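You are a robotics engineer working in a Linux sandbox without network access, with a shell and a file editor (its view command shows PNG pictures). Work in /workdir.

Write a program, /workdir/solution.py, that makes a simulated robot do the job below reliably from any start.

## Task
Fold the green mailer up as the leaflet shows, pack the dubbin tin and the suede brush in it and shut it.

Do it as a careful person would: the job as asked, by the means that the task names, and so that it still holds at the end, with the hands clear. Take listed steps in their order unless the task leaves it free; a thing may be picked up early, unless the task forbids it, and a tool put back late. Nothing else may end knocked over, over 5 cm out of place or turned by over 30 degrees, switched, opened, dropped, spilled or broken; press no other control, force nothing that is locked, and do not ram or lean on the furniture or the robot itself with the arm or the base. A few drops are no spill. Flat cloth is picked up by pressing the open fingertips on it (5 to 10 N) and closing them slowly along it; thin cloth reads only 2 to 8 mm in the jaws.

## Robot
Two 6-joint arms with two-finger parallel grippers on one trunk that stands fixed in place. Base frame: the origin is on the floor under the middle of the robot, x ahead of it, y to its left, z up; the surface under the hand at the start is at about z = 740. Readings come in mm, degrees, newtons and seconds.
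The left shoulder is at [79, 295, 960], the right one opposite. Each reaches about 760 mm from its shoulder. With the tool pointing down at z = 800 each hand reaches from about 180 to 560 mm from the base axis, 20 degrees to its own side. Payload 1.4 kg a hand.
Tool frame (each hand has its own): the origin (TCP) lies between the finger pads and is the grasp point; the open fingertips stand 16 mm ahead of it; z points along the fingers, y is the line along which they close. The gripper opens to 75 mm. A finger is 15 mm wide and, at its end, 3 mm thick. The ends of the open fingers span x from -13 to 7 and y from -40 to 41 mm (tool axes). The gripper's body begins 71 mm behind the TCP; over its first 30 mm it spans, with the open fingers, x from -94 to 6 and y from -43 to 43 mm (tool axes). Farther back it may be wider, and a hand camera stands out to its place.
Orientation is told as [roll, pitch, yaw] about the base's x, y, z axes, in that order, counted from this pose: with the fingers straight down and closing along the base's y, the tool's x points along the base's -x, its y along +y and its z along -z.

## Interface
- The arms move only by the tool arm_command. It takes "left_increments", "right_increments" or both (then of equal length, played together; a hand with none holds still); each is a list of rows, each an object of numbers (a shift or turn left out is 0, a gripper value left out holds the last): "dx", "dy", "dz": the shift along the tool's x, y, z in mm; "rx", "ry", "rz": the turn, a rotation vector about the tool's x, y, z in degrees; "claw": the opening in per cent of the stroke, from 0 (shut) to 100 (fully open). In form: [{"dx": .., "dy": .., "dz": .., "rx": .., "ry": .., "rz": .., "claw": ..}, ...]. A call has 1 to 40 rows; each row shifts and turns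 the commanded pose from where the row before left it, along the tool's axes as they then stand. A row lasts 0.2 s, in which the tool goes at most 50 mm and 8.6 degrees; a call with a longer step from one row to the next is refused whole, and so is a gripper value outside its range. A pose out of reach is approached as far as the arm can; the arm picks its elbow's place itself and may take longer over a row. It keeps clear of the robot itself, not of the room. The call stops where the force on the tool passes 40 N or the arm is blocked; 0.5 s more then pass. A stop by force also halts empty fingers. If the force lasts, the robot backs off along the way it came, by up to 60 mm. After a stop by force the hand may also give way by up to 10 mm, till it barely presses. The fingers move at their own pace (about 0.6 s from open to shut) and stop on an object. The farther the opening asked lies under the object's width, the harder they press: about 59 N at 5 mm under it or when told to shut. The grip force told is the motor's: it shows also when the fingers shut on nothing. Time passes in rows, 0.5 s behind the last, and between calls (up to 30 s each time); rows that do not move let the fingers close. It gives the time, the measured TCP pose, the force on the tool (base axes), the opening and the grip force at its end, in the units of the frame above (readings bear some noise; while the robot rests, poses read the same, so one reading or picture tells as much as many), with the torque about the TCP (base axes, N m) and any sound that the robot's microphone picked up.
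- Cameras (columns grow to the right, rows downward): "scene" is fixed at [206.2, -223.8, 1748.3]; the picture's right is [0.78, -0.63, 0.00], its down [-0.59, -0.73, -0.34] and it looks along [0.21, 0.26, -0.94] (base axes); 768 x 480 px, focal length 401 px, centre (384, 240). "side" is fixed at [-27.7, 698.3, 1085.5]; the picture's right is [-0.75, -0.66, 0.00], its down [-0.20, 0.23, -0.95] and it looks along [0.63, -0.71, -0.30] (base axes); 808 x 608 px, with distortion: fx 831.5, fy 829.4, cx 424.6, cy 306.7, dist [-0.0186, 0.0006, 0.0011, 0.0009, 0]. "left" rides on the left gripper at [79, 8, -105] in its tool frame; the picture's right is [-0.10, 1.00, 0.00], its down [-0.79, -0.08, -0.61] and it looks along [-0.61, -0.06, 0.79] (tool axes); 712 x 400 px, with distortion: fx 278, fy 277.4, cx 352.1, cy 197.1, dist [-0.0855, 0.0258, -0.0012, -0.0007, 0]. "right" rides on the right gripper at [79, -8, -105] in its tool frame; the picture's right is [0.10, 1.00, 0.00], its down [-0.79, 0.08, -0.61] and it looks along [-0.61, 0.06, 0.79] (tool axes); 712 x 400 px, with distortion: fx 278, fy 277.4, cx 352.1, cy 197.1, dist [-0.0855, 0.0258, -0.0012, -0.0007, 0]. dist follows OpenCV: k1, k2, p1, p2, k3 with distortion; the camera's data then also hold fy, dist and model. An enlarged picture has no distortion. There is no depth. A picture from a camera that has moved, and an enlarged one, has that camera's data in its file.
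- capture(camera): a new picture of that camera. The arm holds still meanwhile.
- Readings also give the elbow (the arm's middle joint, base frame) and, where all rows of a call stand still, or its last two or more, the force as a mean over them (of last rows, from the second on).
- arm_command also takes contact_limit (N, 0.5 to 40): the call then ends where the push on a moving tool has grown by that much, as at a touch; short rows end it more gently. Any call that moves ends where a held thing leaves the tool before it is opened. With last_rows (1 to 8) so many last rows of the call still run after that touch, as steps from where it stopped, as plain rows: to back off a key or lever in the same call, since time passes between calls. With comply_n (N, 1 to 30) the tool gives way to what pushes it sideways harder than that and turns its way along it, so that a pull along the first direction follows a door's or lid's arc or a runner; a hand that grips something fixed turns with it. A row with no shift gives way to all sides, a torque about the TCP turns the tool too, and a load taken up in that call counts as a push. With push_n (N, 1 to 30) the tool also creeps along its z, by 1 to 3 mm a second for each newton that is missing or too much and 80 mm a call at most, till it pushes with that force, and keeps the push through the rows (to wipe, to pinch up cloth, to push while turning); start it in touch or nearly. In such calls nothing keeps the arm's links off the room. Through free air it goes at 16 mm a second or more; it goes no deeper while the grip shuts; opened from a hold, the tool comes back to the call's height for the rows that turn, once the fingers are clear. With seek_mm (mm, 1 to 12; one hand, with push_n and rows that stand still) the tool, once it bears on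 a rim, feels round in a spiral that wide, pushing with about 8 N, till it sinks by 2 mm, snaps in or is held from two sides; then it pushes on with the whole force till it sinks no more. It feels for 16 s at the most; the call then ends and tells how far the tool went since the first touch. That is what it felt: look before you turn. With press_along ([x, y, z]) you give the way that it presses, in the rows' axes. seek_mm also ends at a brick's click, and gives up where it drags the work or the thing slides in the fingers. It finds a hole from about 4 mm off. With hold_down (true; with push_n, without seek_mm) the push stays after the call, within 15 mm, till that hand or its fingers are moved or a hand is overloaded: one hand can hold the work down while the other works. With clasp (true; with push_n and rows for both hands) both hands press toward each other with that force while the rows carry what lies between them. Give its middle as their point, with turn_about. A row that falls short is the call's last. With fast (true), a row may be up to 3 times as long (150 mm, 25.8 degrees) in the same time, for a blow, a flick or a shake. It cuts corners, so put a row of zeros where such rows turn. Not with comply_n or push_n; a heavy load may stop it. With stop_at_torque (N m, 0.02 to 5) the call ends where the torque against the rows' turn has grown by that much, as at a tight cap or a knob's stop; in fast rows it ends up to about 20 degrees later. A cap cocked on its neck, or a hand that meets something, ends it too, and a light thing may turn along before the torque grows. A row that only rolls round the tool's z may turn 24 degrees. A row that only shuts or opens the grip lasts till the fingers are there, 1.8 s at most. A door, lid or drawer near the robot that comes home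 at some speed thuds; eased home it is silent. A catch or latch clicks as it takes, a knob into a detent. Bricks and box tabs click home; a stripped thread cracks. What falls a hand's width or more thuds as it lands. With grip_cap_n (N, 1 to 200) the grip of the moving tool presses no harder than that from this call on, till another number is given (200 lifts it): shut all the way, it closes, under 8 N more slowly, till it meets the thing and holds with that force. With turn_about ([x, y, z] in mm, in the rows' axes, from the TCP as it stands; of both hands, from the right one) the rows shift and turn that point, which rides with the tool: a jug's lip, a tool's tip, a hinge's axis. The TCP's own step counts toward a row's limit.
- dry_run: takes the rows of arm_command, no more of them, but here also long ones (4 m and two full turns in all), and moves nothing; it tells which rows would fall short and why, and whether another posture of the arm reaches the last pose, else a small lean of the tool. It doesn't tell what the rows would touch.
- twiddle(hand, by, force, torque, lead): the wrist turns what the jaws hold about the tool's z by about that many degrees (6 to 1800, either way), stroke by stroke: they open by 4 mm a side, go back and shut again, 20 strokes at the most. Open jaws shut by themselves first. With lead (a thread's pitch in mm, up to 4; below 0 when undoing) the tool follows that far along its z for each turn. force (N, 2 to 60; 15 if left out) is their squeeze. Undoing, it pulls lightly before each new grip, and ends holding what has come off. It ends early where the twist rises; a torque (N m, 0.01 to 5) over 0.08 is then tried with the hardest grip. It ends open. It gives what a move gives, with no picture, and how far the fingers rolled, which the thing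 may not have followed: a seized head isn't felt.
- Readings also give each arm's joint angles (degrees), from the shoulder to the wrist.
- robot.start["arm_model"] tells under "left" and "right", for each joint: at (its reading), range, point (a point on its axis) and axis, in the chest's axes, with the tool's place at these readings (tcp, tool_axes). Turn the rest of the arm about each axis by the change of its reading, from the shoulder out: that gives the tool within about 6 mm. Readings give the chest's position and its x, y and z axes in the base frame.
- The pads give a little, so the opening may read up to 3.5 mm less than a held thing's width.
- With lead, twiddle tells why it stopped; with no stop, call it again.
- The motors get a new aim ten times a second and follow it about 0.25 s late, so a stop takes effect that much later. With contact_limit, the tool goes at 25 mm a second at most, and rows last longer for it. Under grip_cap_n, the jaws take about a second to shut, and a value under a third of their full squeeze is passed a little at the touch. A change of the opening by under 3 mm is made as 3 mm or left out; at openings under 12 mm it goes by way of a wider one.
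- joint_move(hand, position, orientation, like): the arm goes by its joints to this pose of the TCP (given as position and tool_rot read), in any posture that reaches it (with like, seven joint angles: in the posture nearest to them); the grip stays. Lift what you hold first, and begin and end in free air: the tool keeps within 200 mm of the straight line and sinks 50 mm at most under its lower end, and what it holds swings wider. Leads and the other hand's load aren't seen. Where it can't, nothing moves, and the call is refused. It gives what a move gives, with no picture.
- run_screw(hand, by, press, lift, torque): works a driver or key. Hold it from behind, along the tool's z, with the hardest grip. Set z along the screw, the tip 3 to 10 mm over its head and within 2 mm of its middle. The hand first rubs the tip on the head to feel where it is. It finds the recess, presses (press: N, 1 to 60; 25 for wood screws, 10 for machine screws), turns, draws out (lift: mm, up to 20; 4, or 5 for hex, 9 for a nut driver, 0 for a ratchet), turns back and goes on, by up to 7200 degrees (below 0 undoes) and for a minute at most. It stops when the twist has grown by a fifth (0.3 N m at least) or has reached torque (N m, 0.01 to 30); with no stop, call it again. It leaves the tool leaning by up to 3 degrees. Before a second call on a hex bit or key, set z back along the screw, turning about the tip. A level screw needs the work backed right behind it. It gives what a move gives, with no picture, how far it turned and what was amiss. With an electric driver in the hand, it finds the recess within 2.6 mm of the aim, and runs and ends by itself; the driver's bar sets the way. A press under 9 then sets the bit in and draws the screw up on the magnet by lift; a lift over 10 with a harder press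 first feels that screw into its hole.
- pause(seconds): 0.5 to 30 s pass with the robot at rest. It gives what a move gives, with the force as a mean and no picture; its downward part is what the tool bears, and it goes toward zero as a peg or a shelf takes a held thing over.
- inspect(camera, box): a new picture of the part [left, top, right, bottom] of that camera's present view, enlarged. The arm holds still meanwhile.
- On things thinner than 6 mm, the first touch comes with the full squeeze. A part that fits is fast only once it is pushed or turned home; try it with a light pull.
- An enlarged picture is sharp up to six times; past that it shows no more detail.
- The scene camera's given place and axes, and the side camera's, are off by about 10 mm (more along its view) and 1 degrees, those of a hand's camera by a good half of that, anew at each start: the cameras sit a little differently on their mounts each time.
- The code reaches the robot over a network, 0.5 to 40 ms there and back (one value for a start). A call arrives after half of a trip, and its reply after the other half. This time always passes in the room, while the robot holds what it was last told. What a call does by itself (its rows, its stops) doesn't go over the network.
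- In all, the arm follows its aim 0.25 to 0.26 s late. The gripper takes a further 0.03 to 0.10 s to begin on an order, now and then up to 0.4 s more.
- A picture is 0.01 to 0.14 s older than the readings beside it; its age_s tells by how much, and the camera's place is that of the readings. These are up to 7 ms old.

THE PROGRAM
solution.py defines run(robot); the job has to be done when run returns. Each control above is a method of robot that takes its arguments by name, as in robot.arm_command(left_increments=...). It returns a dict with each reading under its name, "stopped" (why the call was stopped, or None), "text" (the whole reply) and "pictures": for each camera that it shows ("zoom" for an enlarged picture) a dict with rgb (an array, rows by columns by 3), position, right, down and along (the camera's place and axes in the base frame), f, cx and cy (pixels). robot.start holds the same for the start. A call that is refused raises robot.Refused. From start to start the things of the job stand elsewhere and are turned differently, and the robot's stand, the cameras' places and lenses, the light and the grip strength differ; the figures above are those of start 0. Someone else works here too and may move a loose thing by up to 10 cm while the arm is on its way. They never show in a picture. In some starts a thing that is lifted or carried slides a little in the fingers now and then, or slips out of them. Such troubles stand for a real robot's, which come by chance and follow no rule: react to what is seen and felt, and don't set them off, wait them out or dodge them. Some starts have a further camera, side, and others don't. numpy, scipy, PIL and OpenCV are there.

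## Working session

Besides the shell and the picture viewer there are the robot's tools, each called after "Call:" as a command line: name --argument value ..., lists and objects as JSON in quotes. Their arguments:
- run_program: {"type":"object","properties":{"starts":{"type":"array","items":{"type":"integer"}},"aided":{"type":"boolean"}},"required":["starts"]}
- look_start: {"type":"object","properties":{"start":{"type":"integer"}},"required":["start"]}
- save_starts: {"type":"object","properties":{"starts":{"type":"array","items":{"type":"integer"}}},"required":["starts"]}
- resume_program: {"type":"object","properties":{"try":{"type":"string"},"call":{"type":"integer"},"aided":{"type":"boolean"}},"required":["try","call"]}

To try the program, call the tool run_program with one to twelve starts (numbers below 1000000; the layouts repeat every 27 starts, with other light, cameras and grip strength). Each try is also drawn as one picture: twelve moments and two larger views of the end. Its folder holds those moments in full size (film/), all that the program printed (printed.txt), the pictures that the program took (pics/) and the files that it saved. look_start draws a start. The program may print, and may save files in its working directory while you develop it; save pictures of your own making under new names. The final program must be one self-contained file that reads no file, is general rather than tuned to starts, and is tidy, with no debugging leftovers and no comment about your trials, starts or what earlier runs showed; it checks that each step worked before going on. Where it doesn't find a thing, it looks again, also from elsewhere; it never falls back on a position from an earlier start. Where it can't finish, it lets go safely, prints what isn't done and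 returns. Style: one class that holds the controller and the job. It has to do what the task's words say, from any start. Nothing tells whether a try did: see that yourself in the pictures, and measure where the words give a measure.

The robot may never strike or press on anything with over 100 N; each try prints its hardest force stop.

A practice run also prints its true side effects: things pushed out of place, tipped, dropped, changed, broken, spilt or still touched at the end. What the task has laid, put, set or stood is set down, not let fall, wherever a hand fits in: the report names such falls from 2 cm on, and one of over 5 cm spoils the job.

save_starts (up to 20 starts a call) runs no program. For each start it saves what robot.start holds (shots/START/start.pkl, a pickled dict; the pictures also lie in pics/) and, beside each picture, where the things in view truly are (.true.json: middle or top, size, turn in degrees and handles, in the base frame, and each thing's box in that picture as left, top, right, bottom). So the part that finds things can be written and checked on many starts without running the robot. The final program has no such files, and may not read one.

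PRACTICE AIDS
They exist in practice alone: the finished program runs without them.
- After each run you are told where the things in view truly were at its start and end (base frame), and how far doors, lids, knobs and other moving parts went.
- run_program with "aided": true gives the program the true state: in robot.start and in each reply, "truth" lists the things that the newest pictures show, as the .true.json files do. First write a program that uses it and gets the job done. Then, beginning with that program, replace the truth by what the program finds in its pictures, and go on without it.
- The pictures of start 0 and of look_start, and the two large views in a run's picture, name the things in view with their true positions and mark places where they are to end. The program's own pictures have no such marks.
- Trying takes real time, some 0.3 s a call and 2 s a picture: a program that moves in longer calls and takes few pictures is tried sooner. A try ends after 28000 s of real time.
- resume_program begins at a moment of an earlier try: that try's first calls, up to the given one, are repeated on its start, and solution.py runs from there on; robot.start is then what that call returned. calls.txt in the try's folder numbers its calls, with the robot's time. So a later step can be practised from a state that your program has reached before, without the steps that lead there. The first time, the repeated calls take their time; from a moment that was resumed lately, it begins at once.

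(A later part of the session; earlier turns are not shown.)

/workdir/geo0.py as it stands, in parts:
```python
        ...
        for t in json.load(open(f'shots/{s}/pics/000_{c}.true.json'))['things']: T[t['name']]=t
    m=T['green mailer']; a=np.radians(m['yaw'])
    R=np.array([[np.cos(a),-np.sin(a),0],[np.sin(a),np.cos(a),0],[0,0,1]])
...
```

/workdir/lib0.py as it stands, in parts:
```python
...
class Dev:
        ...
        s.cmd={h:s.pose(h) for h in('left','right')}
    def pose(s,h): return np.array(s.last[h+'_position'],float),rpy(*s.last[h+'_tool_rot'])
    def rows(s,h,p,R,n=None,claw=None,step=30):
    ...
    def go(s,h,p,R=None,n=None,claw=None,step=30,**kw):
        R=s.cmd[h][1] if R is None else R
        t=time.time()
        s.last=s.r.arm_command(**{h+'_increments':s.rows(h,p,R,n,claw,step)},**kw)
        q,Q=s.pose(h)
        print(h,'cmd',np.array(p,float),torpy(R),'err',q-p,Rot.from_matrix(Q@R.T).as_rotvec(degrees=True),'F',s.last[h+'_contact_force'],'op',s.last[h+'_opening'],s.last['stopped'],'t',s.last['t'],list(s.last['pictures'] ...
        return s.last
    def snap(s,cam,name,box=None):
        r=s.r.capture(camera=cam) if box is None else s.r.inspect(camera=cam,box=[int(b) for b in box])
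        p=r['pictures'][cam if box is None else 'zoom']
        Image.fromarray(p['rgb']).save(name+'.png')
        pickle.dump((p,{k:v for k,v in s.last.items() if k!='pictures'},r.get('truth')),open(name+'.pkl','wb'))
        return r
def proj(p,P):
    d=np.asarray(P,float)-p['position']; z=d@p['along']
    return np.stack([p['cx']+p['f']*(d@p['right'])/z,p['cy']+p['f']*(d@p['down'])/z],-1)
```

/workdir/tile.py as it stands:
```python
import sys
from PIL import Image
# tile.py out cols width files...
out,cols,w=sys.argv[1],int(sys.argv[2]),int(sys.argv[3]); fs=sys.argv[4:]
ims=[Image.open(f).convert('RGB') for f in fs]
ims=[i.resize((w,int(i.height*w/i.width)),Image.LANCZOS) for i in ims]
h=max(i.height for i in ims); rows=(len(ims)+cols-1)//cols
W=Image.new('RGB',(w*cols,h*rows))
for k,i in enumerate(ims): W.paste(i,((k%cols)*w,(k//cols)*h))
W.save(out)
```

View /workdir/v/a.png

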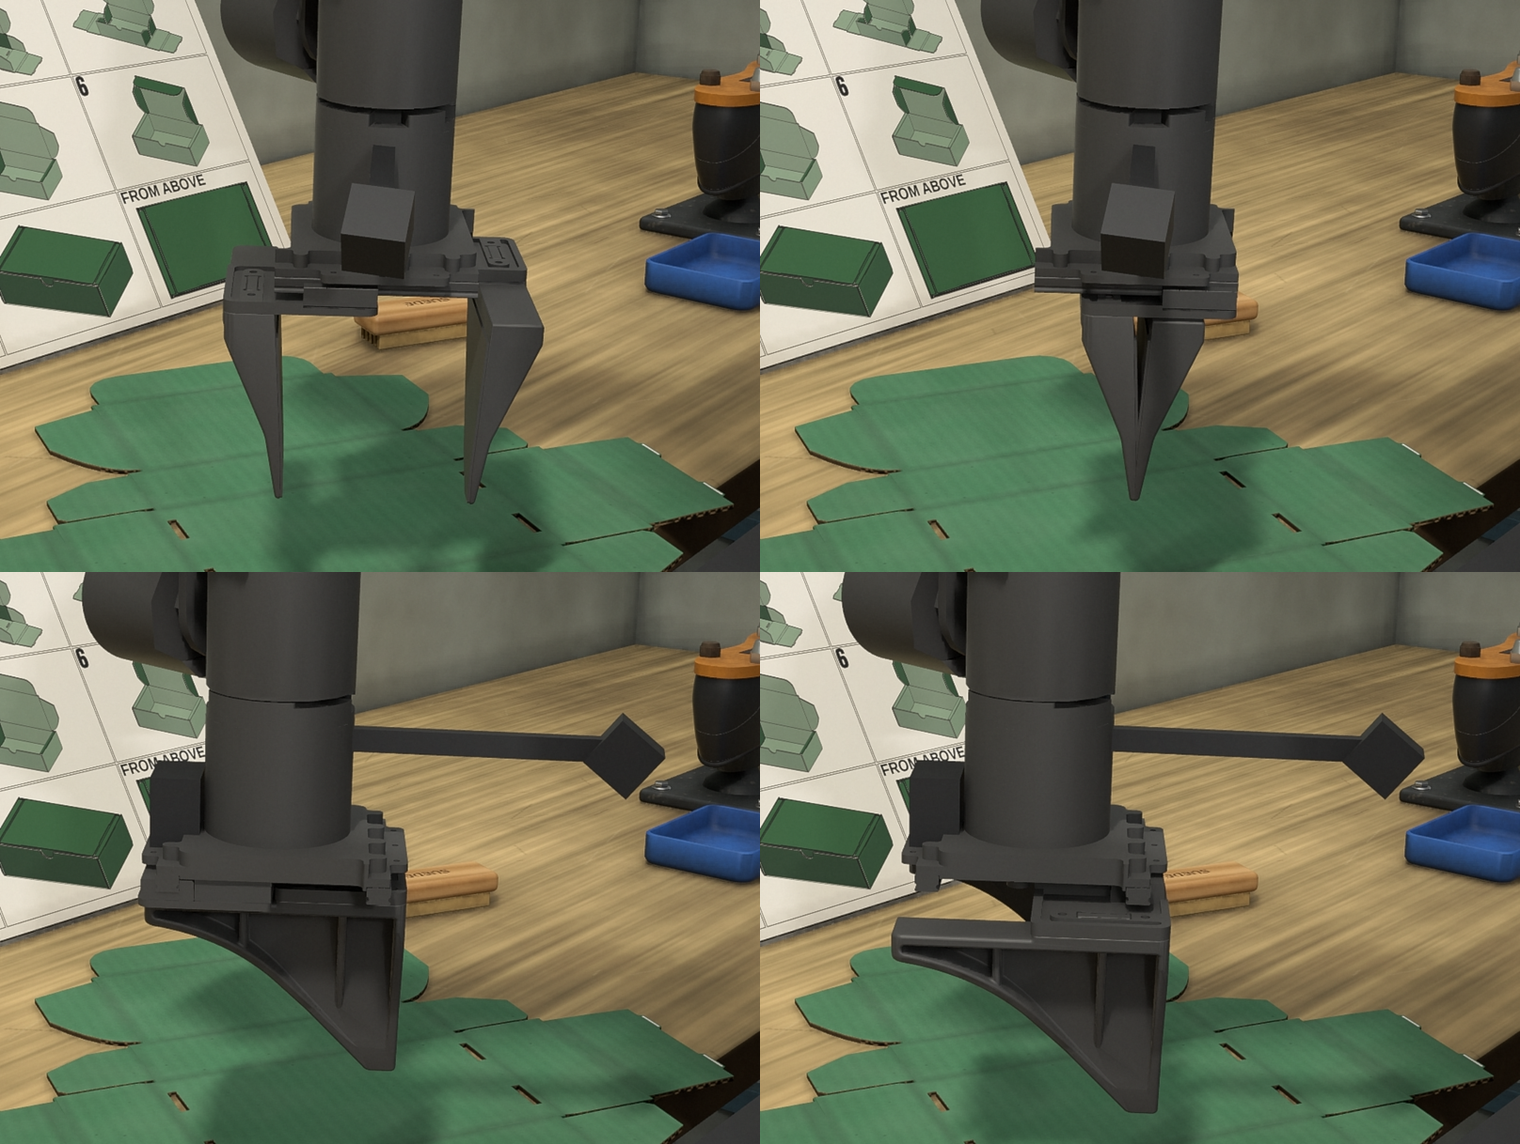

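```bash
cd /workdir
cat >> lib0.py <<'E'
def unit(v): v=np.array(v,float); return v/np.linalg.norm(v)
def Rz(a): return Rot.from_euler('z',a,degrees=True).as_matrix()
def frame(z,x):
    z=unit(z); x=np.array(x,float); x=unit(x-z*(x@z)); return np.stack([x,np.cross(z,x),z],1)
TIP=np.array([0,0,16.])
SHORT={'front wall':'F','back wall':'B','left front ear':'lfe','right front ear':'rfe','left back ear':'lbe','right back ear':'rbe','left outer wall':'LO','right outer wall':'RO','left wall top':'LT','right wall top':'RT','left inner wall':'LI','right inner wall':'RI','lid':'lid','tuck flap':'tuck','left lid wing':'lw','right lid wing':'rw'}
class Exp(Dev):
    def truth(s):
        return {t['name']:t for t in s.last.get('truth',[])}
    def setM(s):
        m=s.truth()['green mailer']; s.Mc=np.array(m['centre'][:2]+[740.]); s.MR=Rz(m['yaw'])
    def state(s):
        T=s.truth(); m=T.get('green mailer')
        o=f"M{m['centre']} {m['yaw']} t{m['tilt']} " if m else ''
        return o+' '.join(f"{v}={T['green mailer '+k]['now']:.0f}" for k,v in SHORT.items() if 'green mailer '+k in T and abs(T['green mailer '+k]['now'])>0.5)
    def tip(s,h):
        p,R=s.pose(h); return s.MR.T@(p+R@TIP-s.Mc)
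    def path(s,h,pts,R=None,claw=None,step=30,n=None):
        rows=[]
        if np.ndim(pts[0])==0: pts=[pts]
        for i,p in enumerate(pts):
            Ri=s.cmd[h][1] if R is None else s.MR@(R[i] if isinstance(R,list) else R)
            rows+=s.rows(h,s.Mc+s.MR@np.array(p,float)-Ri@TIP,Ri,n,claw,step)
        return rows
    def mv(s,h,pts,R=None,claw=None,step=30,n=None,tag='',**kw):
        rows=s.path(h,pts,R,claw,step,n)
        for i in range(0,len(rows),40):
            s.last=s.r.arm_command(**{h+'_increments':rows[i:i+40]},**kw)
            if s.last['stopped']: break
        s.report(h,tag)
        if s.last['stopped'] or 'push_n' in kw: s.cmd[h]=(s.pose(h)[0],s.cmd[h][1])
        return s.last
    def report(s,h,tag=''):
        p,R=s.cmd[h]
        print(f"{tag} {h[0]} cmd",s.MR.T@(p+R@TIP-s.Mc),'at',s.tip(h),'F',s.MR.T@np.array(s.last[h+'_contact_force']),'op',s.last[h+'_opening'],'|',s.state(),'|',s.last['stopped'] or '')
    def look(s,name,cam='scene',P=(0,30,0),r=260):
        p=s.pics[cam]; W=s.Mc+s.MR@np.array(P,float); c=proj(p,W); k=r*p['f']/((W-p['position'])@p['along'])
        h,w=p['rgb'].shape[:2]; kx=k*w/h
        rr=s.snap(cam,name,[max(0,c[0]-kx),max(0,c[1]-k),min(w,c[0]+kx),min(h,c[1]+k)])
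        return rr
E
cat > e2.py <<'E'
def run(robot):
    d=Exp(robot); d.pics=robot.start['pictures']; d.setM()
    RL=frame([0.25,0,-1],[0,-1,0]); RR=frame([-0.45,0,-1],[0,-1,0])
    d.mv('left',[0,0,60],RL,claw=0)
    d.mv('left',[0,0,15])
    r=d.mv('left',[0,0,-15],step=3,contact_limit=4)
    print(r['text'][:300])
    d.mv('left',d.tip('left'),n=3,push_n=12,hold_down=True)
    d.mv('right',[212,0,60],RR,claw=0)
    d.mv('right',[212,0,15])
    d.mv('right',[212,0,-15],step=3,contact_limit=4)
    z=d.tip('right')[2]
    d.look('a0','side',(150,0,0),60)
    d.look('a1')
    for x in range(208,180,-3):
        d.mv('right',[x,0,z])
    d.look('a2','side',(150,0,0),60)
    for k in range(1,6):
        d.mv('right',[184-k*2,0,z+k*4])
    d.look('a3','side',(150,0,0),60)
    d.look('a4')
    print('\n'*3000)
E
cat lib0.py e2.py > solution.py
```

```text
(no output)
```

Call:
run_program --starts '[9]' --aided true

```text
start 9: the program ran to its end; ended at 24 s after 27 calls; force stops 0; side effects: care box is still touched; picture: runs/005_start9/film.png
truly, at the start (base frame, mm): green mailer middle [351.0, 6.0, 741.0], turned -82.0 degrees; dubbin tin middle [469.0, 288.0, 750.0], turned 106.0 degrees; green mailer inside top [355.0, 6.0, 743.0], turned -82.0 degrees; suede brush middle [564.0, -205.0, 752.0], turned 164.0 degrees; boot stud middle [458.0, -600.0, 870.0], turned -90.0 degrees; worn stud middle [502.0, -600.0, 866.0], turned -90.0 degrees; green mailer left wall top middle [331.0, 145.0, 741.0], turned to 0.0 degrees (shut 90.0, open 0.0); green mailer left inner wall middle [327.0, 172.0, 741.0], turned to 0.0 degrees (shut 90.0, open 0.0); green mailer left outer wall middle [335.0, 118.0, 741.0], turned to -0.0 degrees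 (shut 90.0, open 0.0); green mailer left back ear middle [412.0, 124.0, 741.0], turned to 0.0 degrees (shut 90.0, open 0.0); scrap tray middle [410.0, -465.0, 752.0], turned -90.0 degrees; green mailer left front ear middle [260.0, 102.0, 741.0], turned to -0.0 degrees (shut 90.0, open 0.0); green mailer left lid wing middle [492.0, 121.0, 741.0], turned to 0.0 degrees (shut 90.0, open 0.0); green mailer back wall middle [429.0, 17.0, 741.0], turned to -0.0 degrees (shut 90.0, open 0.0); green mailer front wall middle [274.0, -5.0, 741.0], turned to 0.0 degrees (shut 90.0, open 0.0); green mailer lid middle [504.0, 28.0, 741.0], turned to -0.0 degrees (shut 90.0, open 0.0)
truly, at the end (base frame, mm): green mailer middle [351.0, 6.0, 741.0], turned -82.0 degrees; dubbin tin middle [469.0, 288.0, 750.0], turned 106.0 degrees; green mailer inside top [355.0, 6.0, 743.0], turned -82.0 degrees; suede brush middle [564.0, -205.0, 752.0], turned 164.0 degrees; green mailer right inner wall middle [375.0, -161.0, 742.0], turned to -0.0 degrees (shut 90.0, open 0.0); green mailer right wall top middle [371.0, -134.0, 742.0], turned to -0.0 degrees (shut 90.0, open 0.0); green mailer front wall middle [274.0, -5.0, 742.0], turned to 0.0 degrees (shut 90.0, open 0.0); green mailer right outer wall middle [367.0, -106.0, 742.0], turned to 0.0 degrees (shut 90.0, open 0.0); green mailer back wall middle [428.0, 17.0, 741.0], turned to 0.0 degrees (shut 90.0, open 0.0); green mailer right back ear middle [442.0, -90.0, 742.0], turned to 0.0 degrees (shut 90.0, open 0.0); green mailer right front ear middle [290.0, -112.0, 742.0], turned to 0.0 degrees (shut 90.0, open 0.0); green mailer left outer wall middle [335.0, 118.0, 742.0], turned to 0.0 degrees (shut 90.0, open 0.0);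 green mailer left front ear middle [260.0, 102.0, 742.0], turned to 0.0 degrees (shut 90.0, open 0.0); green mailer left back ear middle [412.0, 123.0, 742.0], turned to 0.0 degrees (shut 90.0, open 0.0); green mailer left wall top middle [331.0, 145.0, 742.0], turned to -0.0 degrees (shut 90.0, open 0.0); green mailer lid middle [504.0, 27.0, 741.0], turned to -0.0 degrees (shut 90.0, open 0.0)
truly, parts that move: green mailer left wall top turns from 90 (shut) to 0 (open) degrees: 0 at the start, 0 to 0 on the way, -0 at the end; green mailer left inner wall turns from 90 (shut) to 0 (open) degrees: 0 at the start, 0 to 0 on the way, 0 at the end; green mailer left outer wall turns from 90 (shut) to 0 (open) degrees: -0 at the start, -0 to -0 on the way, 0 at the end; green mailer left back ear turns from 90 (shut) to 0 (open) degrees: 0 at the start, 0 to 0 on the way, 0 at the end; green mailer left front ear turns from 90 (shut) to 0 (open) degrees: -0 at the start, -0 to -0 on the way, 0 at the end; green mailer left lid wing turns from 90 (shut) to 0 (open) degrees: 0 at the start, 0 to 0 on the way, 0 at the end; green mailer back wall turns from 90 (shut) to 0 (open) degrees: -0 at the start, -0 to -0 on the way, 0 at the end; green mailer front wall turns from 90 (shut) to 0 (open) degrees: 0 at the start, 0 to 0 on the way, 0 at the end
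```

```bash
cd /workdir; grep -v '^$' runs/005_start9/printed.txt | cut -c1-230; python3 tile.py v/a.png 2 600 runs/005_start9/a{0,1,2,3}.png
```

```text
 l cmd [ 0.  0. 60.] at [-6.3 -2.3 61.1] F [0.6 1.2 1.5] op 0.0 | M[351.0, 6.0, 741.0] -82.0 t0  | 
 l cmd [ 0.  0. 15.] at [-5.2 -1.8 16.9] F [ 0.7 -0.4  1.2] op 0.0 | M[351.0, 6.0, 741.0] -82.0 t0  | 
 l cmd [  0.   0. -15.] at [-1.  -0.4  1.8] F [-1.9 -1.5  0.7] op 0.0 | M[351.0, 6.0, 741.0] -82.0 t0  | stopped in row 8 (left hand): the force on the tool changed by as much as was asked; the commanded pose now lies on the row's
t: 4.9
left_position: [350.0, 10.7, 757.3]
left_tool_rot: [-13.9, 0.2, 7.6]
left_contact_force: [-1.8, 1.7, 0.7]
left_wrist_torque: [-0.04, 0.04, -0.02]
left_opening: 0.0
left_grip_force: 40.9
left_joint angles: [36.5, 43.5, 0.0, 99.6, 27.2, 79.9, 45.0]
left_elbow: [221.9, 180.1, 1152.2]
right_posit
 l cmd [-1.  -0.4  1.8] at [-1.2 -1.6  0.1] F [-7.2 -0.4 19.3] op 0.0 | M[351.0, 6.0, 741.0] -82.0 t0  | 
 r cmd [212.   0.  60.] at [215.8  -4.4  60.7] F [-0.3 -2.3  0.3] op 0.0 | M[351.0, 6.0, 741.0] -82.0 t0  | 
 r cmd [212.   0.  15.] at [214.   -2.9  17.2] F [-0.7 -1.6  0.9] op 0.0 | M[351.0, 6.0, 741.0] -82.0 t0  | 
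 r cmd [212.   0. -15.] at [213.3  -1.2   0.6] F [ 1.3 -0.6  1.4] op 0.0 | M[351.0, 6.0, 741.0] -82.0 t0  | stopped in row 8 (right hand): the force on the tool changed by as much as was asked; the commanded pose now lies on the r
 r cmd [208.    0.    0.6] at [209.8  -1.    0.7] F [ 0.3 -1.2  0.9] op 0.0 | M[351.0, 6.0, 741.0] -82.0 t0  | 
 r cmd [205.   -0.    0.6] at [208.7  -0.8   0.6] F [4.6 1.1 5.8] op 0.0 | M[351.0, 6.0, 741.0] -82.0 t0  | 
 r cmd [202.   -0.    0.6] at [207.9  -0.8   0.4] F [6.4 0.1 5.2] op 0.0 | M[351.0, 6.0, 741.0] -82.0 t0  | 
 r cmd [199.    0.    0.6] at [206.   -0.7   0.3] F [7.  1.4 8.3] op 0.0 | M[351.0, 6.0, 741.0] -82.0 t0  | 
 r cmd [196.    0.    0.6] at [198.3   1.    1. ] F [0.1 0.7 1.1] op 0.0 | M[351.0, 6.0, 741.0] -82.0 t0  | 
 r cmd [193.   -0.    0.6] at [194.6   0.6   0.9] F [-0.1 -0.1  0.9] op 0.0 | M[351.0, 6.0, 741.0] -82.0 t0  | 
 r cmd [190.    0.    0.6] at [191.6   0.9   0.7] F [1.4 0.6 0.9] op 0.0 | M[351.0, 6.0, 741.0] -82.0 t0  | 
 r cmd [187.    0.    0.6] at [190.4   0.8   0.6] F [3.9 2.8 3.2] op 0.0 | M[351.0, 6.0, 741.0] -82.0 t0  | 
 r cmd [184.   -0.    0.6] at [189.7   0.8   0.5] F [5.9 1.8 7. ] op 0.0 | M[351.0, 6.0, 741.0] -82.0 t0  | 
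 r cmd [181.   -0.    0.6] at [189.3   0.7   0.3] F [6.8 1.6 8.4] op 0.0 | M[351.0, 6.0, 741.0] -82.0 t0  | 
 r cmd [182.    0.    4.6] at [189.6   0.9   1.1] F [5.3 2.4 1.3] op 0.0 | M[351.0, 6.0, 741.0] -82.0 t0  | 
 r cmd [180.   -0.    8.6] at [186.4   1.4   4.3] F [ 0.6  1.4 -0.6] op 0.0 | M[351.0, 6.0, 741.0] -82.0 t0  | 
 r cmd [178.    0.   12.6] at [179.5   1.1   8.9] F [-0.7  0.5 -0.6] op 0.0 | M[351.0, 6.0, 741.0] -82.0 t0  | 
 r cmd [176.   -0.   16.6] at [177.5   0.9  13.4] F [-0.1  0.8 -1.3] op 0.0 | M[351.0, 6.0, 741.0] -82.0 t0  | 
 r cmd [174.    0.   20.6] at [176.    1.8  17.5] F [ 0.8  0.6 -2.4] op 0.0 | M[351.0, 6.0, 741.0] -82.0 t0  | 
```

View /workdir/v/a.png

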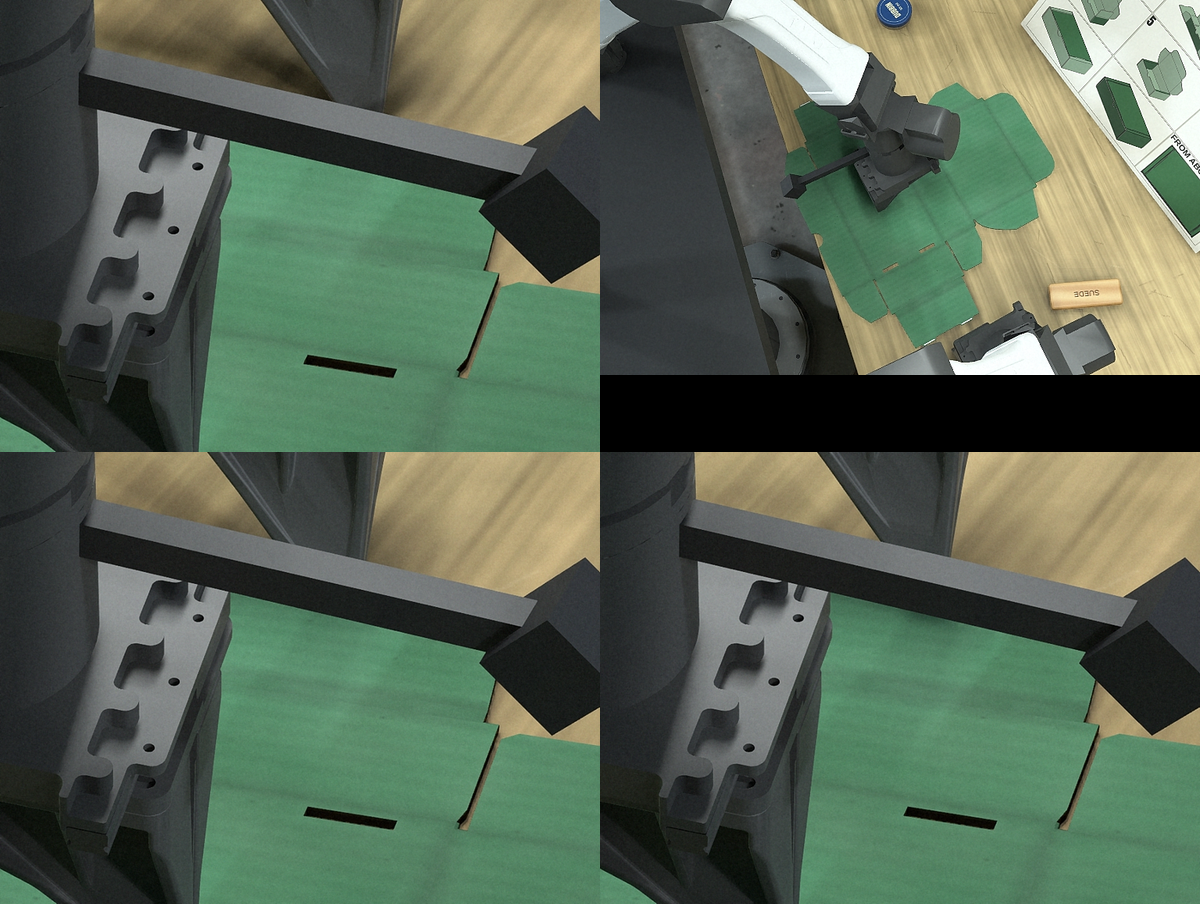

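```bash
cd /workdir; python3 - <<'E'
s=open('lib0.py').read()
s=s.replace("R@TIP","R@s.pt[h]").replace("Ri@TIP","Ri@s.pt[h]")
s=s.replace("class Exp(Dev):\n","class Exp(Dev):\n    pt={'left':TIP,'right':TIP}\n")
open('lib0.py','w').write(s)
E
cat > e2.py <<'E'
def run(robot):
    d=Exp(robot); d.pics=robot.start['pictures']; d.setM()
    robot.capture(camera='scene')
    RL=frame([0.25,0,-1],[0,-1,0]); RR=frame([-0.2,0,-1],[0,-1,0])
    d.mv('left',[0,0,60],RL,claw=0)
    d.mv('left',[0,0,15])
    r=d.mv('left',[0,0,-15],step=3,contact_limit=4)
    print(r['stopped'])
    d.mv('left',d.tip('left'),n=3,push_n=12,hold_down=True)
    d.pt['right']=np.array([0,-37.5,16])
    d.mv('right',[205,0,60],RR,claw=100)
    d.mv('right',[205,0,15])
    d.mv('right',[205,0,-15],step=3,contact_limit=4)
    z=d.tip('right')[2]+1.5
    d.snap('right','a0')
    for x in range(202,180,-3):
        d.mv('right',[x,0,z])
    d.snap('right','a1')
    for k in range(1,6):
        d.mv('right',[184-k*1,0,z+k*3])
    d.snap('right','a2')
    for a in range(15,100,10):
        d.mv('right',[88+96*np.cos(np.radians(a)),0,z+96*np.sin(np.radians(a))])
        if a==45: d.snap('right','a3')
    d.look('a4')
    d.mv('right',[200,0,120])
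    d.snap('right','a5')
    print('\n'*3000)
E
cat lib0.py e2.py > solution.py
```

```text
(no output)
```

Call:
run_program --starts '[9]' --aided true

```text
start 9: the program ran to its end; ended at 30 s after 37 calls; force stops 0; side effects: care box is still touched; picture: runs/006_start9/film.png
truly, at the start (base frame, mm): green mailer middle [351.0, 6.0, 741.0], turned -82.0 degrees; dubbin tin middle [469.0, 288.0, 750.0], turned 106.0 degrees; green mailer inside top [355.0, 6.0, 743.0], turned -82.0 degrees; suede brush middle [564.0, -205.0, 752.0], turned 164.0 degrees; boot stud middle [458.0, -600.0, 870.0], turned -90.0 degrees; worn stud middle [502.0, -600.0, 866.0], turned -90.0 degrees; green mailer left wall top middle [331.0, 145.0, 741.0], turned to 0.0 degrees (shut 90.0, open 0.0); green mailer left inner wall middle [327.0, 172.0, 741.0], turned to 0.0 degrees (shut 90.0, open 0.0); green mailer left outer wall middle [335.0, 118.0, 741.0], turned to -0.0 degrees (shut 90.0, open 0.0); green mailer left back ear middle [412.0, 124.0, 741.0], turned to 0.0 degrees (shut 90.0, open 0.0); scrap tray middle [410.0, -465.0, 752.0], turned -90.0 degrees; green mailer left front ear middle [260.0, 102.0, 741.0], turned to -0.0 degrees (shut 90.0, open 0.0); green mailer left lid wing middle [492.0, 121.0, 741.0], turned to 0.0 degrees (shut 90.0, open 0.0); green mailer back wall middle [429.0, 17.0, 741.0], turned to -0.0 degrees (shut 90.0, open 0.0); green mailer front wall middle [274.0, -5.0, 741.0], turned to 0.0 degrees (shut 90.0, open 0.0); green mailer lid middle [504.0, 28.0, 741.0], turned to -0.0 degrees (shut 90.0, open 0.0)
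truly, at the end (base frame, mm): green mailer middle [351.0, 5.0, 741.0], turned -82.0 degrees; dubbin tin middle [469.0, 288.0, 750.0], turned 106.0 degrees; green mailer inside top [355.0, 6.0, 743.0], turned -82.0 degrees; suede brush middle [564.0, -205.0, 752.0], turned 164.0 degrees; green mailer front wall middle [274.0, -5.0, 742.0], turned to 0.0 degrees (shut 90.0, open 0.0); green mailer back wall middle [428.0, 17.0, 742.0], turned to 0.0 degrees (shut 90.0, open 0.0); green mailer right outer wall middle [367.0, -106.0, 742.0], turned to 0.0 degrees (shut 90.0, open 0.0); green mailer left outer wall middle [335.0, 117.0, 742.0], turned to 0.0 degrees (shut 90.0, open 0.0); green mailer right front ear middle [290.0, -112.0, 742.0], turned to 0.0 degrees (shut 90.0, open 0.0); green mailer left front ear middle [260.0, 102.0, 742.0], turned to 0.0 degrees (shut 90.0, open 0.0); green mailer right back ear middle [442.0, -91.0, 742.0], turned to 0.0 degrees (shut 90.0, open 0.0); green mailer left back ear middle [412.0, 123.0, 742.0], turned to 0.0 degrees (shut 90.0, open 0.0); green mailer right inner wall middle [375.0, -161.0, 742.0], turned to 0.0 degrees (shut 90.0, open 0.0); green mailer right wall top middle [371.0, -134.0, 742.0], turned to -0.0 degrees (shut 90.0, open 0.0); green mailer left wall top middle [331.0, 145.0, 742.0], turned to -0.0 degrees (shut 90.0, open 0.0); green mailer lid middle [504.0, 27.0, 742.0], turned to -0.0 degrees (shut 90.0, open 0.0)
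truly, parts that move: green mailer left wall top turns from 90 (shut) to 0 (open) degrees: 0 at the start, 0 to 0 on the way, -0 at the end; green mailer left inner wall turns from 90 (shut) to 0 (open) degrees: 0 at the start, 0 to 0 on the way, 0 at the end; green mailer left outer wall turns from 90 (shut) to 0 (open) degrees: -0 at the start, -0 to -0 on the way, 0 at the end; green mailer left back ear turns from 90 (shut) to 0 (open) degrees: 0 at the start, 0 to 0 on the way, 0 at the end; green mailer left front ear turns from 90 (shut) to 0 (open) degrees: -0 at the start, -0 to -0 on the way, 0 at the end; green mailer left lid wing turns from 90 (shut) to 0 (open) degrees: 0 at the start, 0 to 0 on the way, 0 at the end; green mailer back wall turns from 90 (shut) to 0 (open) degrees: -0 at the start, -0 to -0 on the way, 0 at the end; green mailer front wall turns from 90 (shut) to 0 (open) degrees: 0 at the start, 0 to 0 on the way, 0 at the end
```

```bash
cd /workdir; R=$(ls -d runs/* | tail -1); grep -v '^$' $R/printed.txt | cut -c1-260; python3 tile.py v/a.png 2 600 $R/a?.png
```

```text
 l cmd [ 0.  0. 60.] at [-6.4 -1.8 61.4] F [0.6 1.1 1.5] op 0.0 | M[351.0, 6.0, 741.0] -82.0 t0  | 
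 l cmd [ 0.  0. 15.] at [-4.8 -1.7 17.1] F [ 0.7 -0.3  1.2] op 0.0 | M[351.0, 6.0, 741.0] -82.0 t0  | 
 l cmd [  0.   0. -15.] at [-1.1 -0.2  1.9] F [-1.8 -1.7  0.4] op 0.0 | M[351.0, 6.0, 741.0] -82.0 t0  | stopped in row 8 (left hand): the force on the tool changed by as much as was asked; the commanded pose now lies on the row's line, as far along as the too
stopped in row 8 (left hand): the force on the tool changed by as much as was asked; the commanded pose now lies on the row's line, as far along as the tool got
 l cmd [-1.1 -0.2  1.9] at [-1.2 -1.5  0.1] F [-7.2 -0.2 19.1] op 0.0 | M[351.0, 6.0, 741.0] -82.0 t0  | 
 r cmd [205.  -0.  60.] at [208.8  -2.8  61.6] F [ 0.9 -1.7  0. ] op 75.0 | M[351.0, 6.0, 741.0] -82.0 t0  | 
 r cmd [205.  -0.  15.] at [207.6  -3.2  17.5] F [0.9 0.6 0.1] op 75.0 | M[351.0, 6.0, 741.0] -82.0 t0  | 
 r cmd [205.  -0. -15.] at [207.3  -1.1   0.1] F [-0.4 -0.5  1.6] op 74.9 | M[351.0, 6.0, 741.0] -82.0 t0  | stopped in row 8 (right hand): the force on the tool changed by as much as was asked; the commanded pose now lies on the row's line, as far along as th
 r cmd [202.   -0.    1.6] at [202.8   3.2   2.2] F [-0.3 -2.1  0.9] op 75.0 | M[351.0, 6.0, 741.0] -82.0 t0  | 
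 r cmd [199.    0.    1.6] at [200.3   2.3   2.2] F [-0.3 -2.1  0.4] op 75.0 | M[351.0, 6.0, 741.0] -82.0 t0  | 
 r cmd [196.    0.    1.6] at [196.8   2.1   2. ] F [-0.2 -0.6  0.7] op 75.0 | M[351.0, 6.0, 741.0] -82.0 t0  | 
 r cmd [193.   -0.    1.6] at [194.2   2.1   1.8] F [ 0.6 -0.8  1.5] op 75.0 | M[351.0, 6.0, 741.0] -82.0 t0  | 
 r cmd [190.    0.    1.6] at [190.7   3.2   2.3] F [ 0.8 -1.9  0.6] op 75.0 | M[351.0, 6.0, 741.0] -82.0 t0  | 
 r cmd [187.    0.    1.6] at [188.4   2.1   2.1] F [ 1.4 -1.9  1.2] op 75.0 | M[351.0, 6.0, 741.0] -82.0 t0  | 
 r cmd [184.   -0.    1.6] at [187.3   1.5   2.6] F [ 1.5 -2.6  1.8] op 75.0 | M[351.0, 6.0, 741.0] -82.0 t0  | 
 r cmd [181.   -0.    1.6] at [184.9   1.3   2.6] F [ 1.8 -1.6  3.2] op 75.0 | M[351.0, 6.0, 741.0] -82.0 t0  | 
 r cmd [183.    0.    4.6] at [184.8   1.7   3.4] F [-0.6  1.1  0.3] op 75.0 | M[351.0, 6.0, 741.0] -82.0 t0  | 
 r cmd [182.    0.    7.6] at [183.3   1.1   4.2] F [ 0.2 -0.  -1.1] op 75.0 | M[351.0, 6.0, 741.0] -82.0 t0  | 
 r cmd [181.   -0.   10.6] at [181.6   1.1   7.9] F [ 0.4  1.1 -1.6] op 75.0 | M[351.0, 6.0, 741.0] -82.0 t0  | 
 r cmd [180.   -0.   13.6] at [181.   1.  10.] F [ 0.9  0.7 -1.9] op 75.0 | M[351.0, 6.0, 741.0] -82.0 t0  | 
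 r cmd [179.    0.   16.6] at [179.7   1.7  13.3] F [-0.8  0.3 -0.7] op 75.0 | M[351.0, 6.0, 741.0] -82.0 t0  | 
 r cmd [180.7   0.   26.5] at [180.3   2.2  23.4] F [-0.2 -0.7 -0.8] op 75.0 | M[351.0, 6.0, 741.0] -82.0 t0  | 
 r cmd [175.   -0.   42.2] at [175.6   4.1  38.9] F [ 0.4 -0.5 -0.6] op 75.0 | M[351.0, 6.0, 741.0] -82.0 t0  | 
 r cmd [166.6  -0.   56.7] at [167.5   3.   52.9] F [ 0.1  0.3 -1.2] op 75.0 | M[351.0, 6.0, 741.0] -82.0 t0  | 
 r cmd [155.9   0.   69.5] at [156.2   3.   65.6] F [ 0.9  0.4 -1.6] op 75.0 | M[351.0, 6.0, 741.0] -82.0 t0  | 
 r cmd [143.1  -0.   80.3] at [143.3   2.6  76.5] F [ 0.6  0.2 -1.6] op 75.0 | M[351.0, 6.0, 741.0] -82.0 t0  | 
 r cmd [128.6   0.   88.6] at [130.    2.9  84.9] F [ 0.3  0.3 -0.8] op 75.0 | M[351.0, 6.0, 741.0] -82.0 t0  | 
 r cmd [112.8   0.   94.3] at [130.1   1.8  85.7] F [ 0.8 -0.3 -0.7] op 75.0 | M[351.0, 6.0, 741.0] -82.0 t0  | 
 r cmd [96.4 -0.  97.3] at [130.    1.9  85.7] F [ 0.  -0.7  0. ] op 75.0 | M[351.0, 6.0, 741.0] -82.0 t0  | 
 r cmd [79.6  0.  97.3] at [130.    1.9  85.8] F [ 0.7 -1.  -1.6] op 75.0 | M[351.0, 6.0, 741.0] -82.0 t0  | 
 r cmd [200.   0. 120.] at [250.2   1.3 107.9] F [ 0.5  0.2 -2. ] op 75.0 | M[351.0, 5.0, 741.0] -82.0 t0  | 
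```

View /workdir/v/a.png

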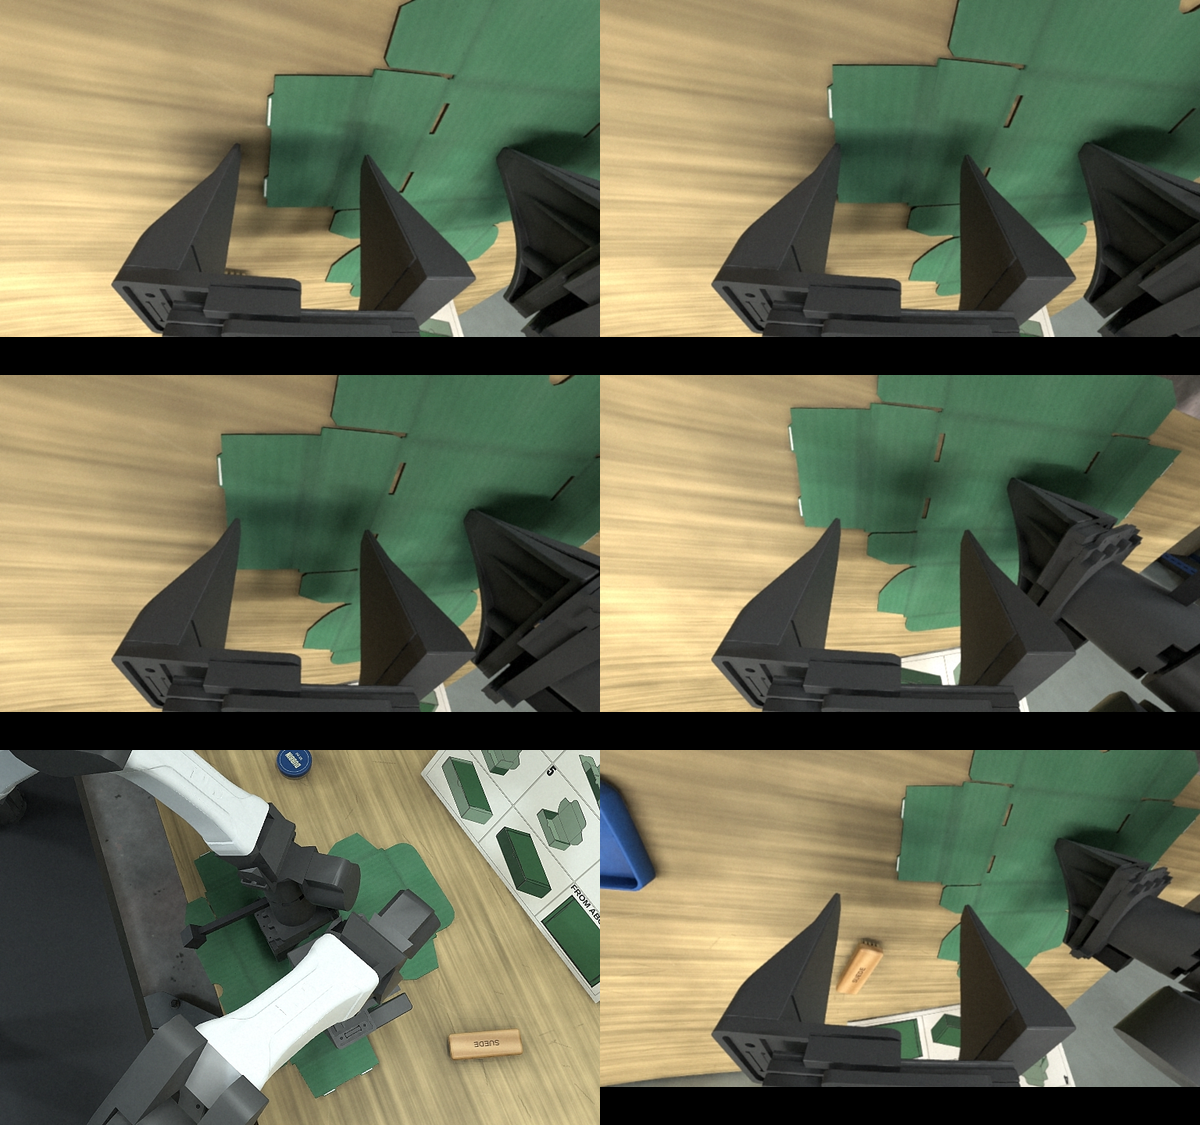

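```bash
cd /workdir; python3 - <<'E'
s=open('lib0.py').read()
s=s.replace("s.last['stopped'] or '')","(s.last['stopped'] or '')[:50],[(k,v[:150]) for k,v in s.last.items() if 'short' in k])")
open('lib0.py','w').write(s)
E
cat > e2.py <<'E'
def run(robot):
    d=Exp(robot); d.pics=robot.start['pictures']; d.setM()
    RL=frame([0.4,0,-1],[0,-1,0])
    d.mv('left',[-20,0,60],RL,claw=0)
    d.mv('left',[-20,0,15])
    r=d.mv('left',[-20,0,-15],step=3,contact_limit=4)
    d.mv('left',d.tip('left'),n=3,push_n=12,hold_down=True)
    d.pt['right']=np.array([0,-37.5,16])
    k=0
    for tilt,dz in [(0.2,-0.5),(0.5,-0.5),(0.1,-1.5),(0.9,0)]:
        print('tilt',tilt,dz)
        RR=frame([-tilt,0,-1],[0,-1,0])
        d.mv('right',[200,0,30],RR,claw=100)
        d.mv('right',[200,0,12])
        d.mv('right',[200,0,-15],step=3,contact_limit=4)
        z=d.tip('right')[2]+dz
        d.snap('right','b')
        for x in range(194,177,-4):
            d.mv('right',[x,0,z],n=2)
        d.snap('right',f'a{k}');k+=1
        for j in range(1,6):
            d.mv('right',[178+j*1,0,z+j*3])
        d.snap('right',f'a{k}');k+=1
        if d.truth()['green mailer right outer wall']['now']>2:
            for a in range(15,100,10):
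                d.mv('right',[88+90*np.cos(np.radians(a)),0,z+90*np.sin(np.radians(a))])
            d.snap('right',f'a{k}');k+=1
            d.mv('right',d.tip('right')+[60,0,20])
            d.mv('right',d.tip('right')+[0,0,60])
            d.snap('right',f'a{k}');k+=1
            break
    print('\n'*3000)
E
cat lib0.py e2.py > solution.py
```

```text
(no output)
```

Call:
run_program --starts '[9]' --aided true

```text
start 9: the program ran to its end; ended at 29 s after 33 calls; force stops 0; side effects: care box is still touched; picture: runs/007_start9/film.png
truly, at the start (base frame, mm): green mailer middle [351.0, 6.0, 741.0], turned -82.0 degrees; dubbin tin middle [469.0, 288.0, 750.0], turned 106.0 degrees; green mailer inside top [355.0, 6.0, 743.0], turned -82.0 degrees; suede brush middle [564.0, -205.0, 752.0], turned 164.0 degrees; boot stud middle [458.0, -600.0, 870.0], turned -90.0 degrees; worn stud middle [502.0, -600.0, 866.0], turned -90.0 degrees; green mailer left wall top middle [331.0, 145.0, 741.0], turned to 0.0 degrees (shut 90.0, open 0.0); green mailer left inner wall middle [327.0, 172.0, 741.0], turned to 0.0 degrees (shut 90.0, open 0.0); green mailer left outer wall middle [335.0, 118.0, 741.0], turned to -0.0 degrees (shut 90.0, open 0.0); green mailer left back ear middle [412.0, 124.0, 741.0], turned to 0.0 degrees (shut 90.0, open 0.0); scrap tray middle [410.0, -465.0, 752.0], turned -90.0 degrees; green mailer left front ear middle [260.0, 102.0, 741.0], turned to -0.0 degrees (shut 90.0, open 0.0); green mailer left lid wing middle [492.0, 121.0, 741.0], turned to 0.0 degrees (shut 90.0, open 0.0); green mailer back wall middle [429.0, 17.0, 741.0], turned to -0.0 degrees (shut 90.0, open 0.0); green mailer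 front wall middle [274.0, -5.0, 741.0], turned to 0.0 degrees (shut 90.0, open 0.0); green mailer lid middle [504.0, 28.0, 741.0], turned to -0.0 degrees (shut 90.0, open 0.0)
truly, at the end (base frame, mm): green mailer middle [351.0, 0.0, 741.0], turned -82.0 degrees; dubbin tin middle [469.0, 288.0, 750.0], turned 106.0 degrees; green mailer inside top [355.0, 1.0, 743.0], turned -82.0 degrees; suede brush middle [564.0, -205.0, 752.0], turned 164.0 degrees; green mailer front wall middle [274.0, -11.0, 742.0], turned to 0.0 degrees (shut 90.0, open 0.0); green mailer back wall middle [429.0, 12.0, 742.0], turned to 0.0 degrees (shut 90.0, open 0.0); green mailer left outer wall middle [335.0, 112.0, 742.0], turned to 0.0 degrees (shut 90.0, open 0.0); green mailer left front ear middle [260.0, 96.0, 742.0], turned to 0.0 degrees (shut 90.0, open 0.0); green mailer left back ear middle [412.0, 118.0, 742.0], turned to 0.0 degrees (shut 90.0, open 0.0); green mailer left wall top middle [331.0, 140.0, 742.0], turned to -0.0 degrees (shut 90.0, open 0.0); green mailer right outer wall middle [368.0, -111.0, 742.0], turned to 0.7 degrees (shut 90.0, open 0.0); green mailer left inner wall middle [327.0, 167.0, 742.0], turned to -0.0 degrees (shut 90.0, open 0.0); green mailer right front ear middle [291.0, -118.0, 742.0], turned to 0.0 degrees (shut 90.0, open 0.0); green mailer right back ear middle [443.0, -95.0, 742.0], turned to 0.0 degrees (shut 90.0, open 0.0); green mailer lid middle [504.0, 23.0, 742.0], turned to 0.0 degrees (shut 90.0, open 0.0); green mailer right wall top middle [372.0, -139.0, 742.0], turned to -0.1 degrees (shut 90.0, open 0.0)
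truly, parts that move: green mailer left wall top turns from 90 (shut) to 0 (open) degrees: 0 at the start, 0 to 0 on the way, -0 at the end; green mailer left inner wall turns from 90 (shut) to 0 (open) degrees: 0 at the start, 0 to 0 on the way, -0 at the end; green mailer left outer wall turns from 90 (shut) to 0 (open) degrees: -0 at the start, -0 to -0 on the way, 0 at the end; green mailer left back ear turns from 90 (shut) to 0 (open) degrees: 0 at the start, 0 to 0 on the way, 0 at the end; green mailer left front ear turns from 90 (shut) to 0 (open) degrees: -0 at the start, -0 to -0 on the way, 0 at the end; green mailer left lid wing turns from 90 (shut) to 0 (open) degrees: 0 at the start, 0 to 0 on the way, 0 at the end; green mailer back wall turns from 90 (shut) to 0 (open) degrees: -0 at the start, -0 to -0 on the way, 0 at the end; green mailer front wall turns from 90 (shut) to 0 (open) degrees: 0 at the start, 0 to 0 on the way, 0 at the end
```

```bash
cd /workdir; R=$(ls -d runs/* | tail -1); grep -v '^$' $R/printed.txt | sed 's/M\[[^]]*\]//' | cut -c1-200; python3 tile.py v/a.png 2 600 $R/a?.png
```

```text
 l cmd [-20.   0.  60.] at [-27.7  -3.   60.3] F [0.6 1.2 1.6] op 0.0 |  -82.0 t0  |  []
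 l cmd [-20.   0.  15.] at [-24.9  -1.5  16. ] F [ 0.7 -0.2  1.2] op 0.0 |  -82.0 t0  |  []
 l cmd [-20.   0. -15.] at [-21.   -0.    0.8] F [-0.1  0.5  1.8] op 0.0 |  -82.0 t0  | stopped in row 8 (left hand): the force on the too []
 l cmd [-21.   -0.    0.8] at [-17.3  -1.2  -0.8] F [-6.4  0.1 15.5] op 0.0 |  -82.0 t0  |  []
tilt 0.2 -0.5
 r cmd [200.   0.  30.] at [203.9  -2.2  31.7] F [-0.6 -0.8  0.3] op 75.0 |  -82.0 t0  |  []
 r cmd [200.   0.  12.] at [202.5  -1.5  14.4] F [-0.2 -0.9  0.2] op 75.0 |  -82.0 t0  |  []
 r cmd [200.   0. -15.] at [201.9  -0.6   0.1] F [-0.1 -1.9  2.2] op 74.9 |  -82.0 t0  | stopped in row 7 (right hand): the force on the to []
 r cmd [194.    0.   -0.4] at [196.5  -1.5   0.3] F [ 0.5 -1.9  1.2] op 75.0 |  -82.0 t0  |  []
 r cmd [190.    0.   -0.4] at [193.   -0.6   0.7] F [ 2.5 -1.3  0.2] op 75.0 |  -82.0 t0  |  []
 r cmd [186.    0.   -0.4] at [192.5  -0.8   0.2] F [ 3.6 -2.1  1.7] op 75.0 |  -82.0 t0  |  []
 r cmd [182.    0.   -0.4] at [192.2  -0.8   0.4] F [ 4.7 -1.   2.7] op 75.0 |  -82.0 t0  |  []
 r cmd [178.    0.   -0.4] at [191.4  -0.5   0.4] F [ 6.  -1.2  0.4] op 75.0 |  -82.0 t0  |  []
 r cmd [179.    0.    2.6] at [191.7  -0.2   1.4] F [ 5.3 -1.1 -0.4] op 75.0 |  -82.0 t0  |  []
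 r cmd [180.   -0.    5.6] at [192.   -0.2   2.9] F [ 3.7  0.7 -1.8] op 75.0 |  -82.0 t0 RO=1 |  []
 r cmd [181.   -0.    8.6] at [192.1   0.1   6.9] F [ 2.7  1.1 -0.8] op 75.0 |  -82.0 t0 RO=2 RT=1 RI=1 |  []
 r cmd [182.    0.   11.6] at [192.   -0.1   8.9] F [ 1.8  1.5 -1.5] op 75.0 |  -82.0 t0 RO=3 RT=2 RI=1 |  []
 r cmd [183.    0.   14.6] at [192.2  -0.1  11.6] F [ 2.7 -0.3 -1.3] op 75.0 |  -82.0 t0 RO=4 RT=2 RI=2 |  []
 r cmd [174.9   0.   22.9] at [189.3  -0.4  20.5] F [ 4.8  0.7 -1.3] op 75.0 |  -82.0 t0 RO=5 RT=6 RI=6 |  []
 r cmd [169.6  -0.   37.7] at [182.7  -0.6  35.1] F [ 0.9 -0.  -0.8] op 75.0 |  -82.0 t0 RO=2 RT=2 RI=2 |  []
 r cmd [161.7  -0.   51.2] at [162.2   2.6  47.9] F [-0.5  0.4 -1. ] op 75.0 |  -82.0 t0 RO=1 |  []
 r cmd [151.6   0.   63.3] at [151.1   3.   59.7] F [ 0.9  0.6 -1.3] op 75.0 |  -82.0 t0 RO=1 |  []
 r cmd [139.6   0.   73.3] at [139.7   2.6  70.1] F [ 0.  -0.6 -1.1] op 75.0 |  -82.0 t0 RO=1 |  []
 r cmd [126.    0.   81.2] at [125.7   1.4  78.1] F [-0.6  0.3 -0.7] op 75.0 |  -82.0 t0 RO=1 |  []
 r cmd [111.3   0.   86.5] at [109.9   3.3  86.6] F [ 0.8 -2.   0.7] op 75.0 |  -82.0 t0 RO=1 |  []
 r cmd [95.8  0.  89.3] at [95.1  1.9 89.5] F [ 1.4 -2.   0.5] op 75.0 |  -82.0 t0 RO=1 |  []
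 r cmd [80.2 -0.  89.3] at [79.9  2.1 90.4] F [ 0.6 -3.5  0.2] op 75.0 |  -82.0 t0 RO=1 |  []
 r cmd [139.9   2.1 110.4] at [139.3   4.4 108.1] F [-1.7  3.  -0.9] op 75.0 |  -82.0 t0 RO=1 |  []
 r cmd [139.3   4.4 168.1] at [138.2  10.3 164.2] F [ 0.4  0.6 -0.7] op 75.0 |  -82.0 t0 RO=1 |  []
```

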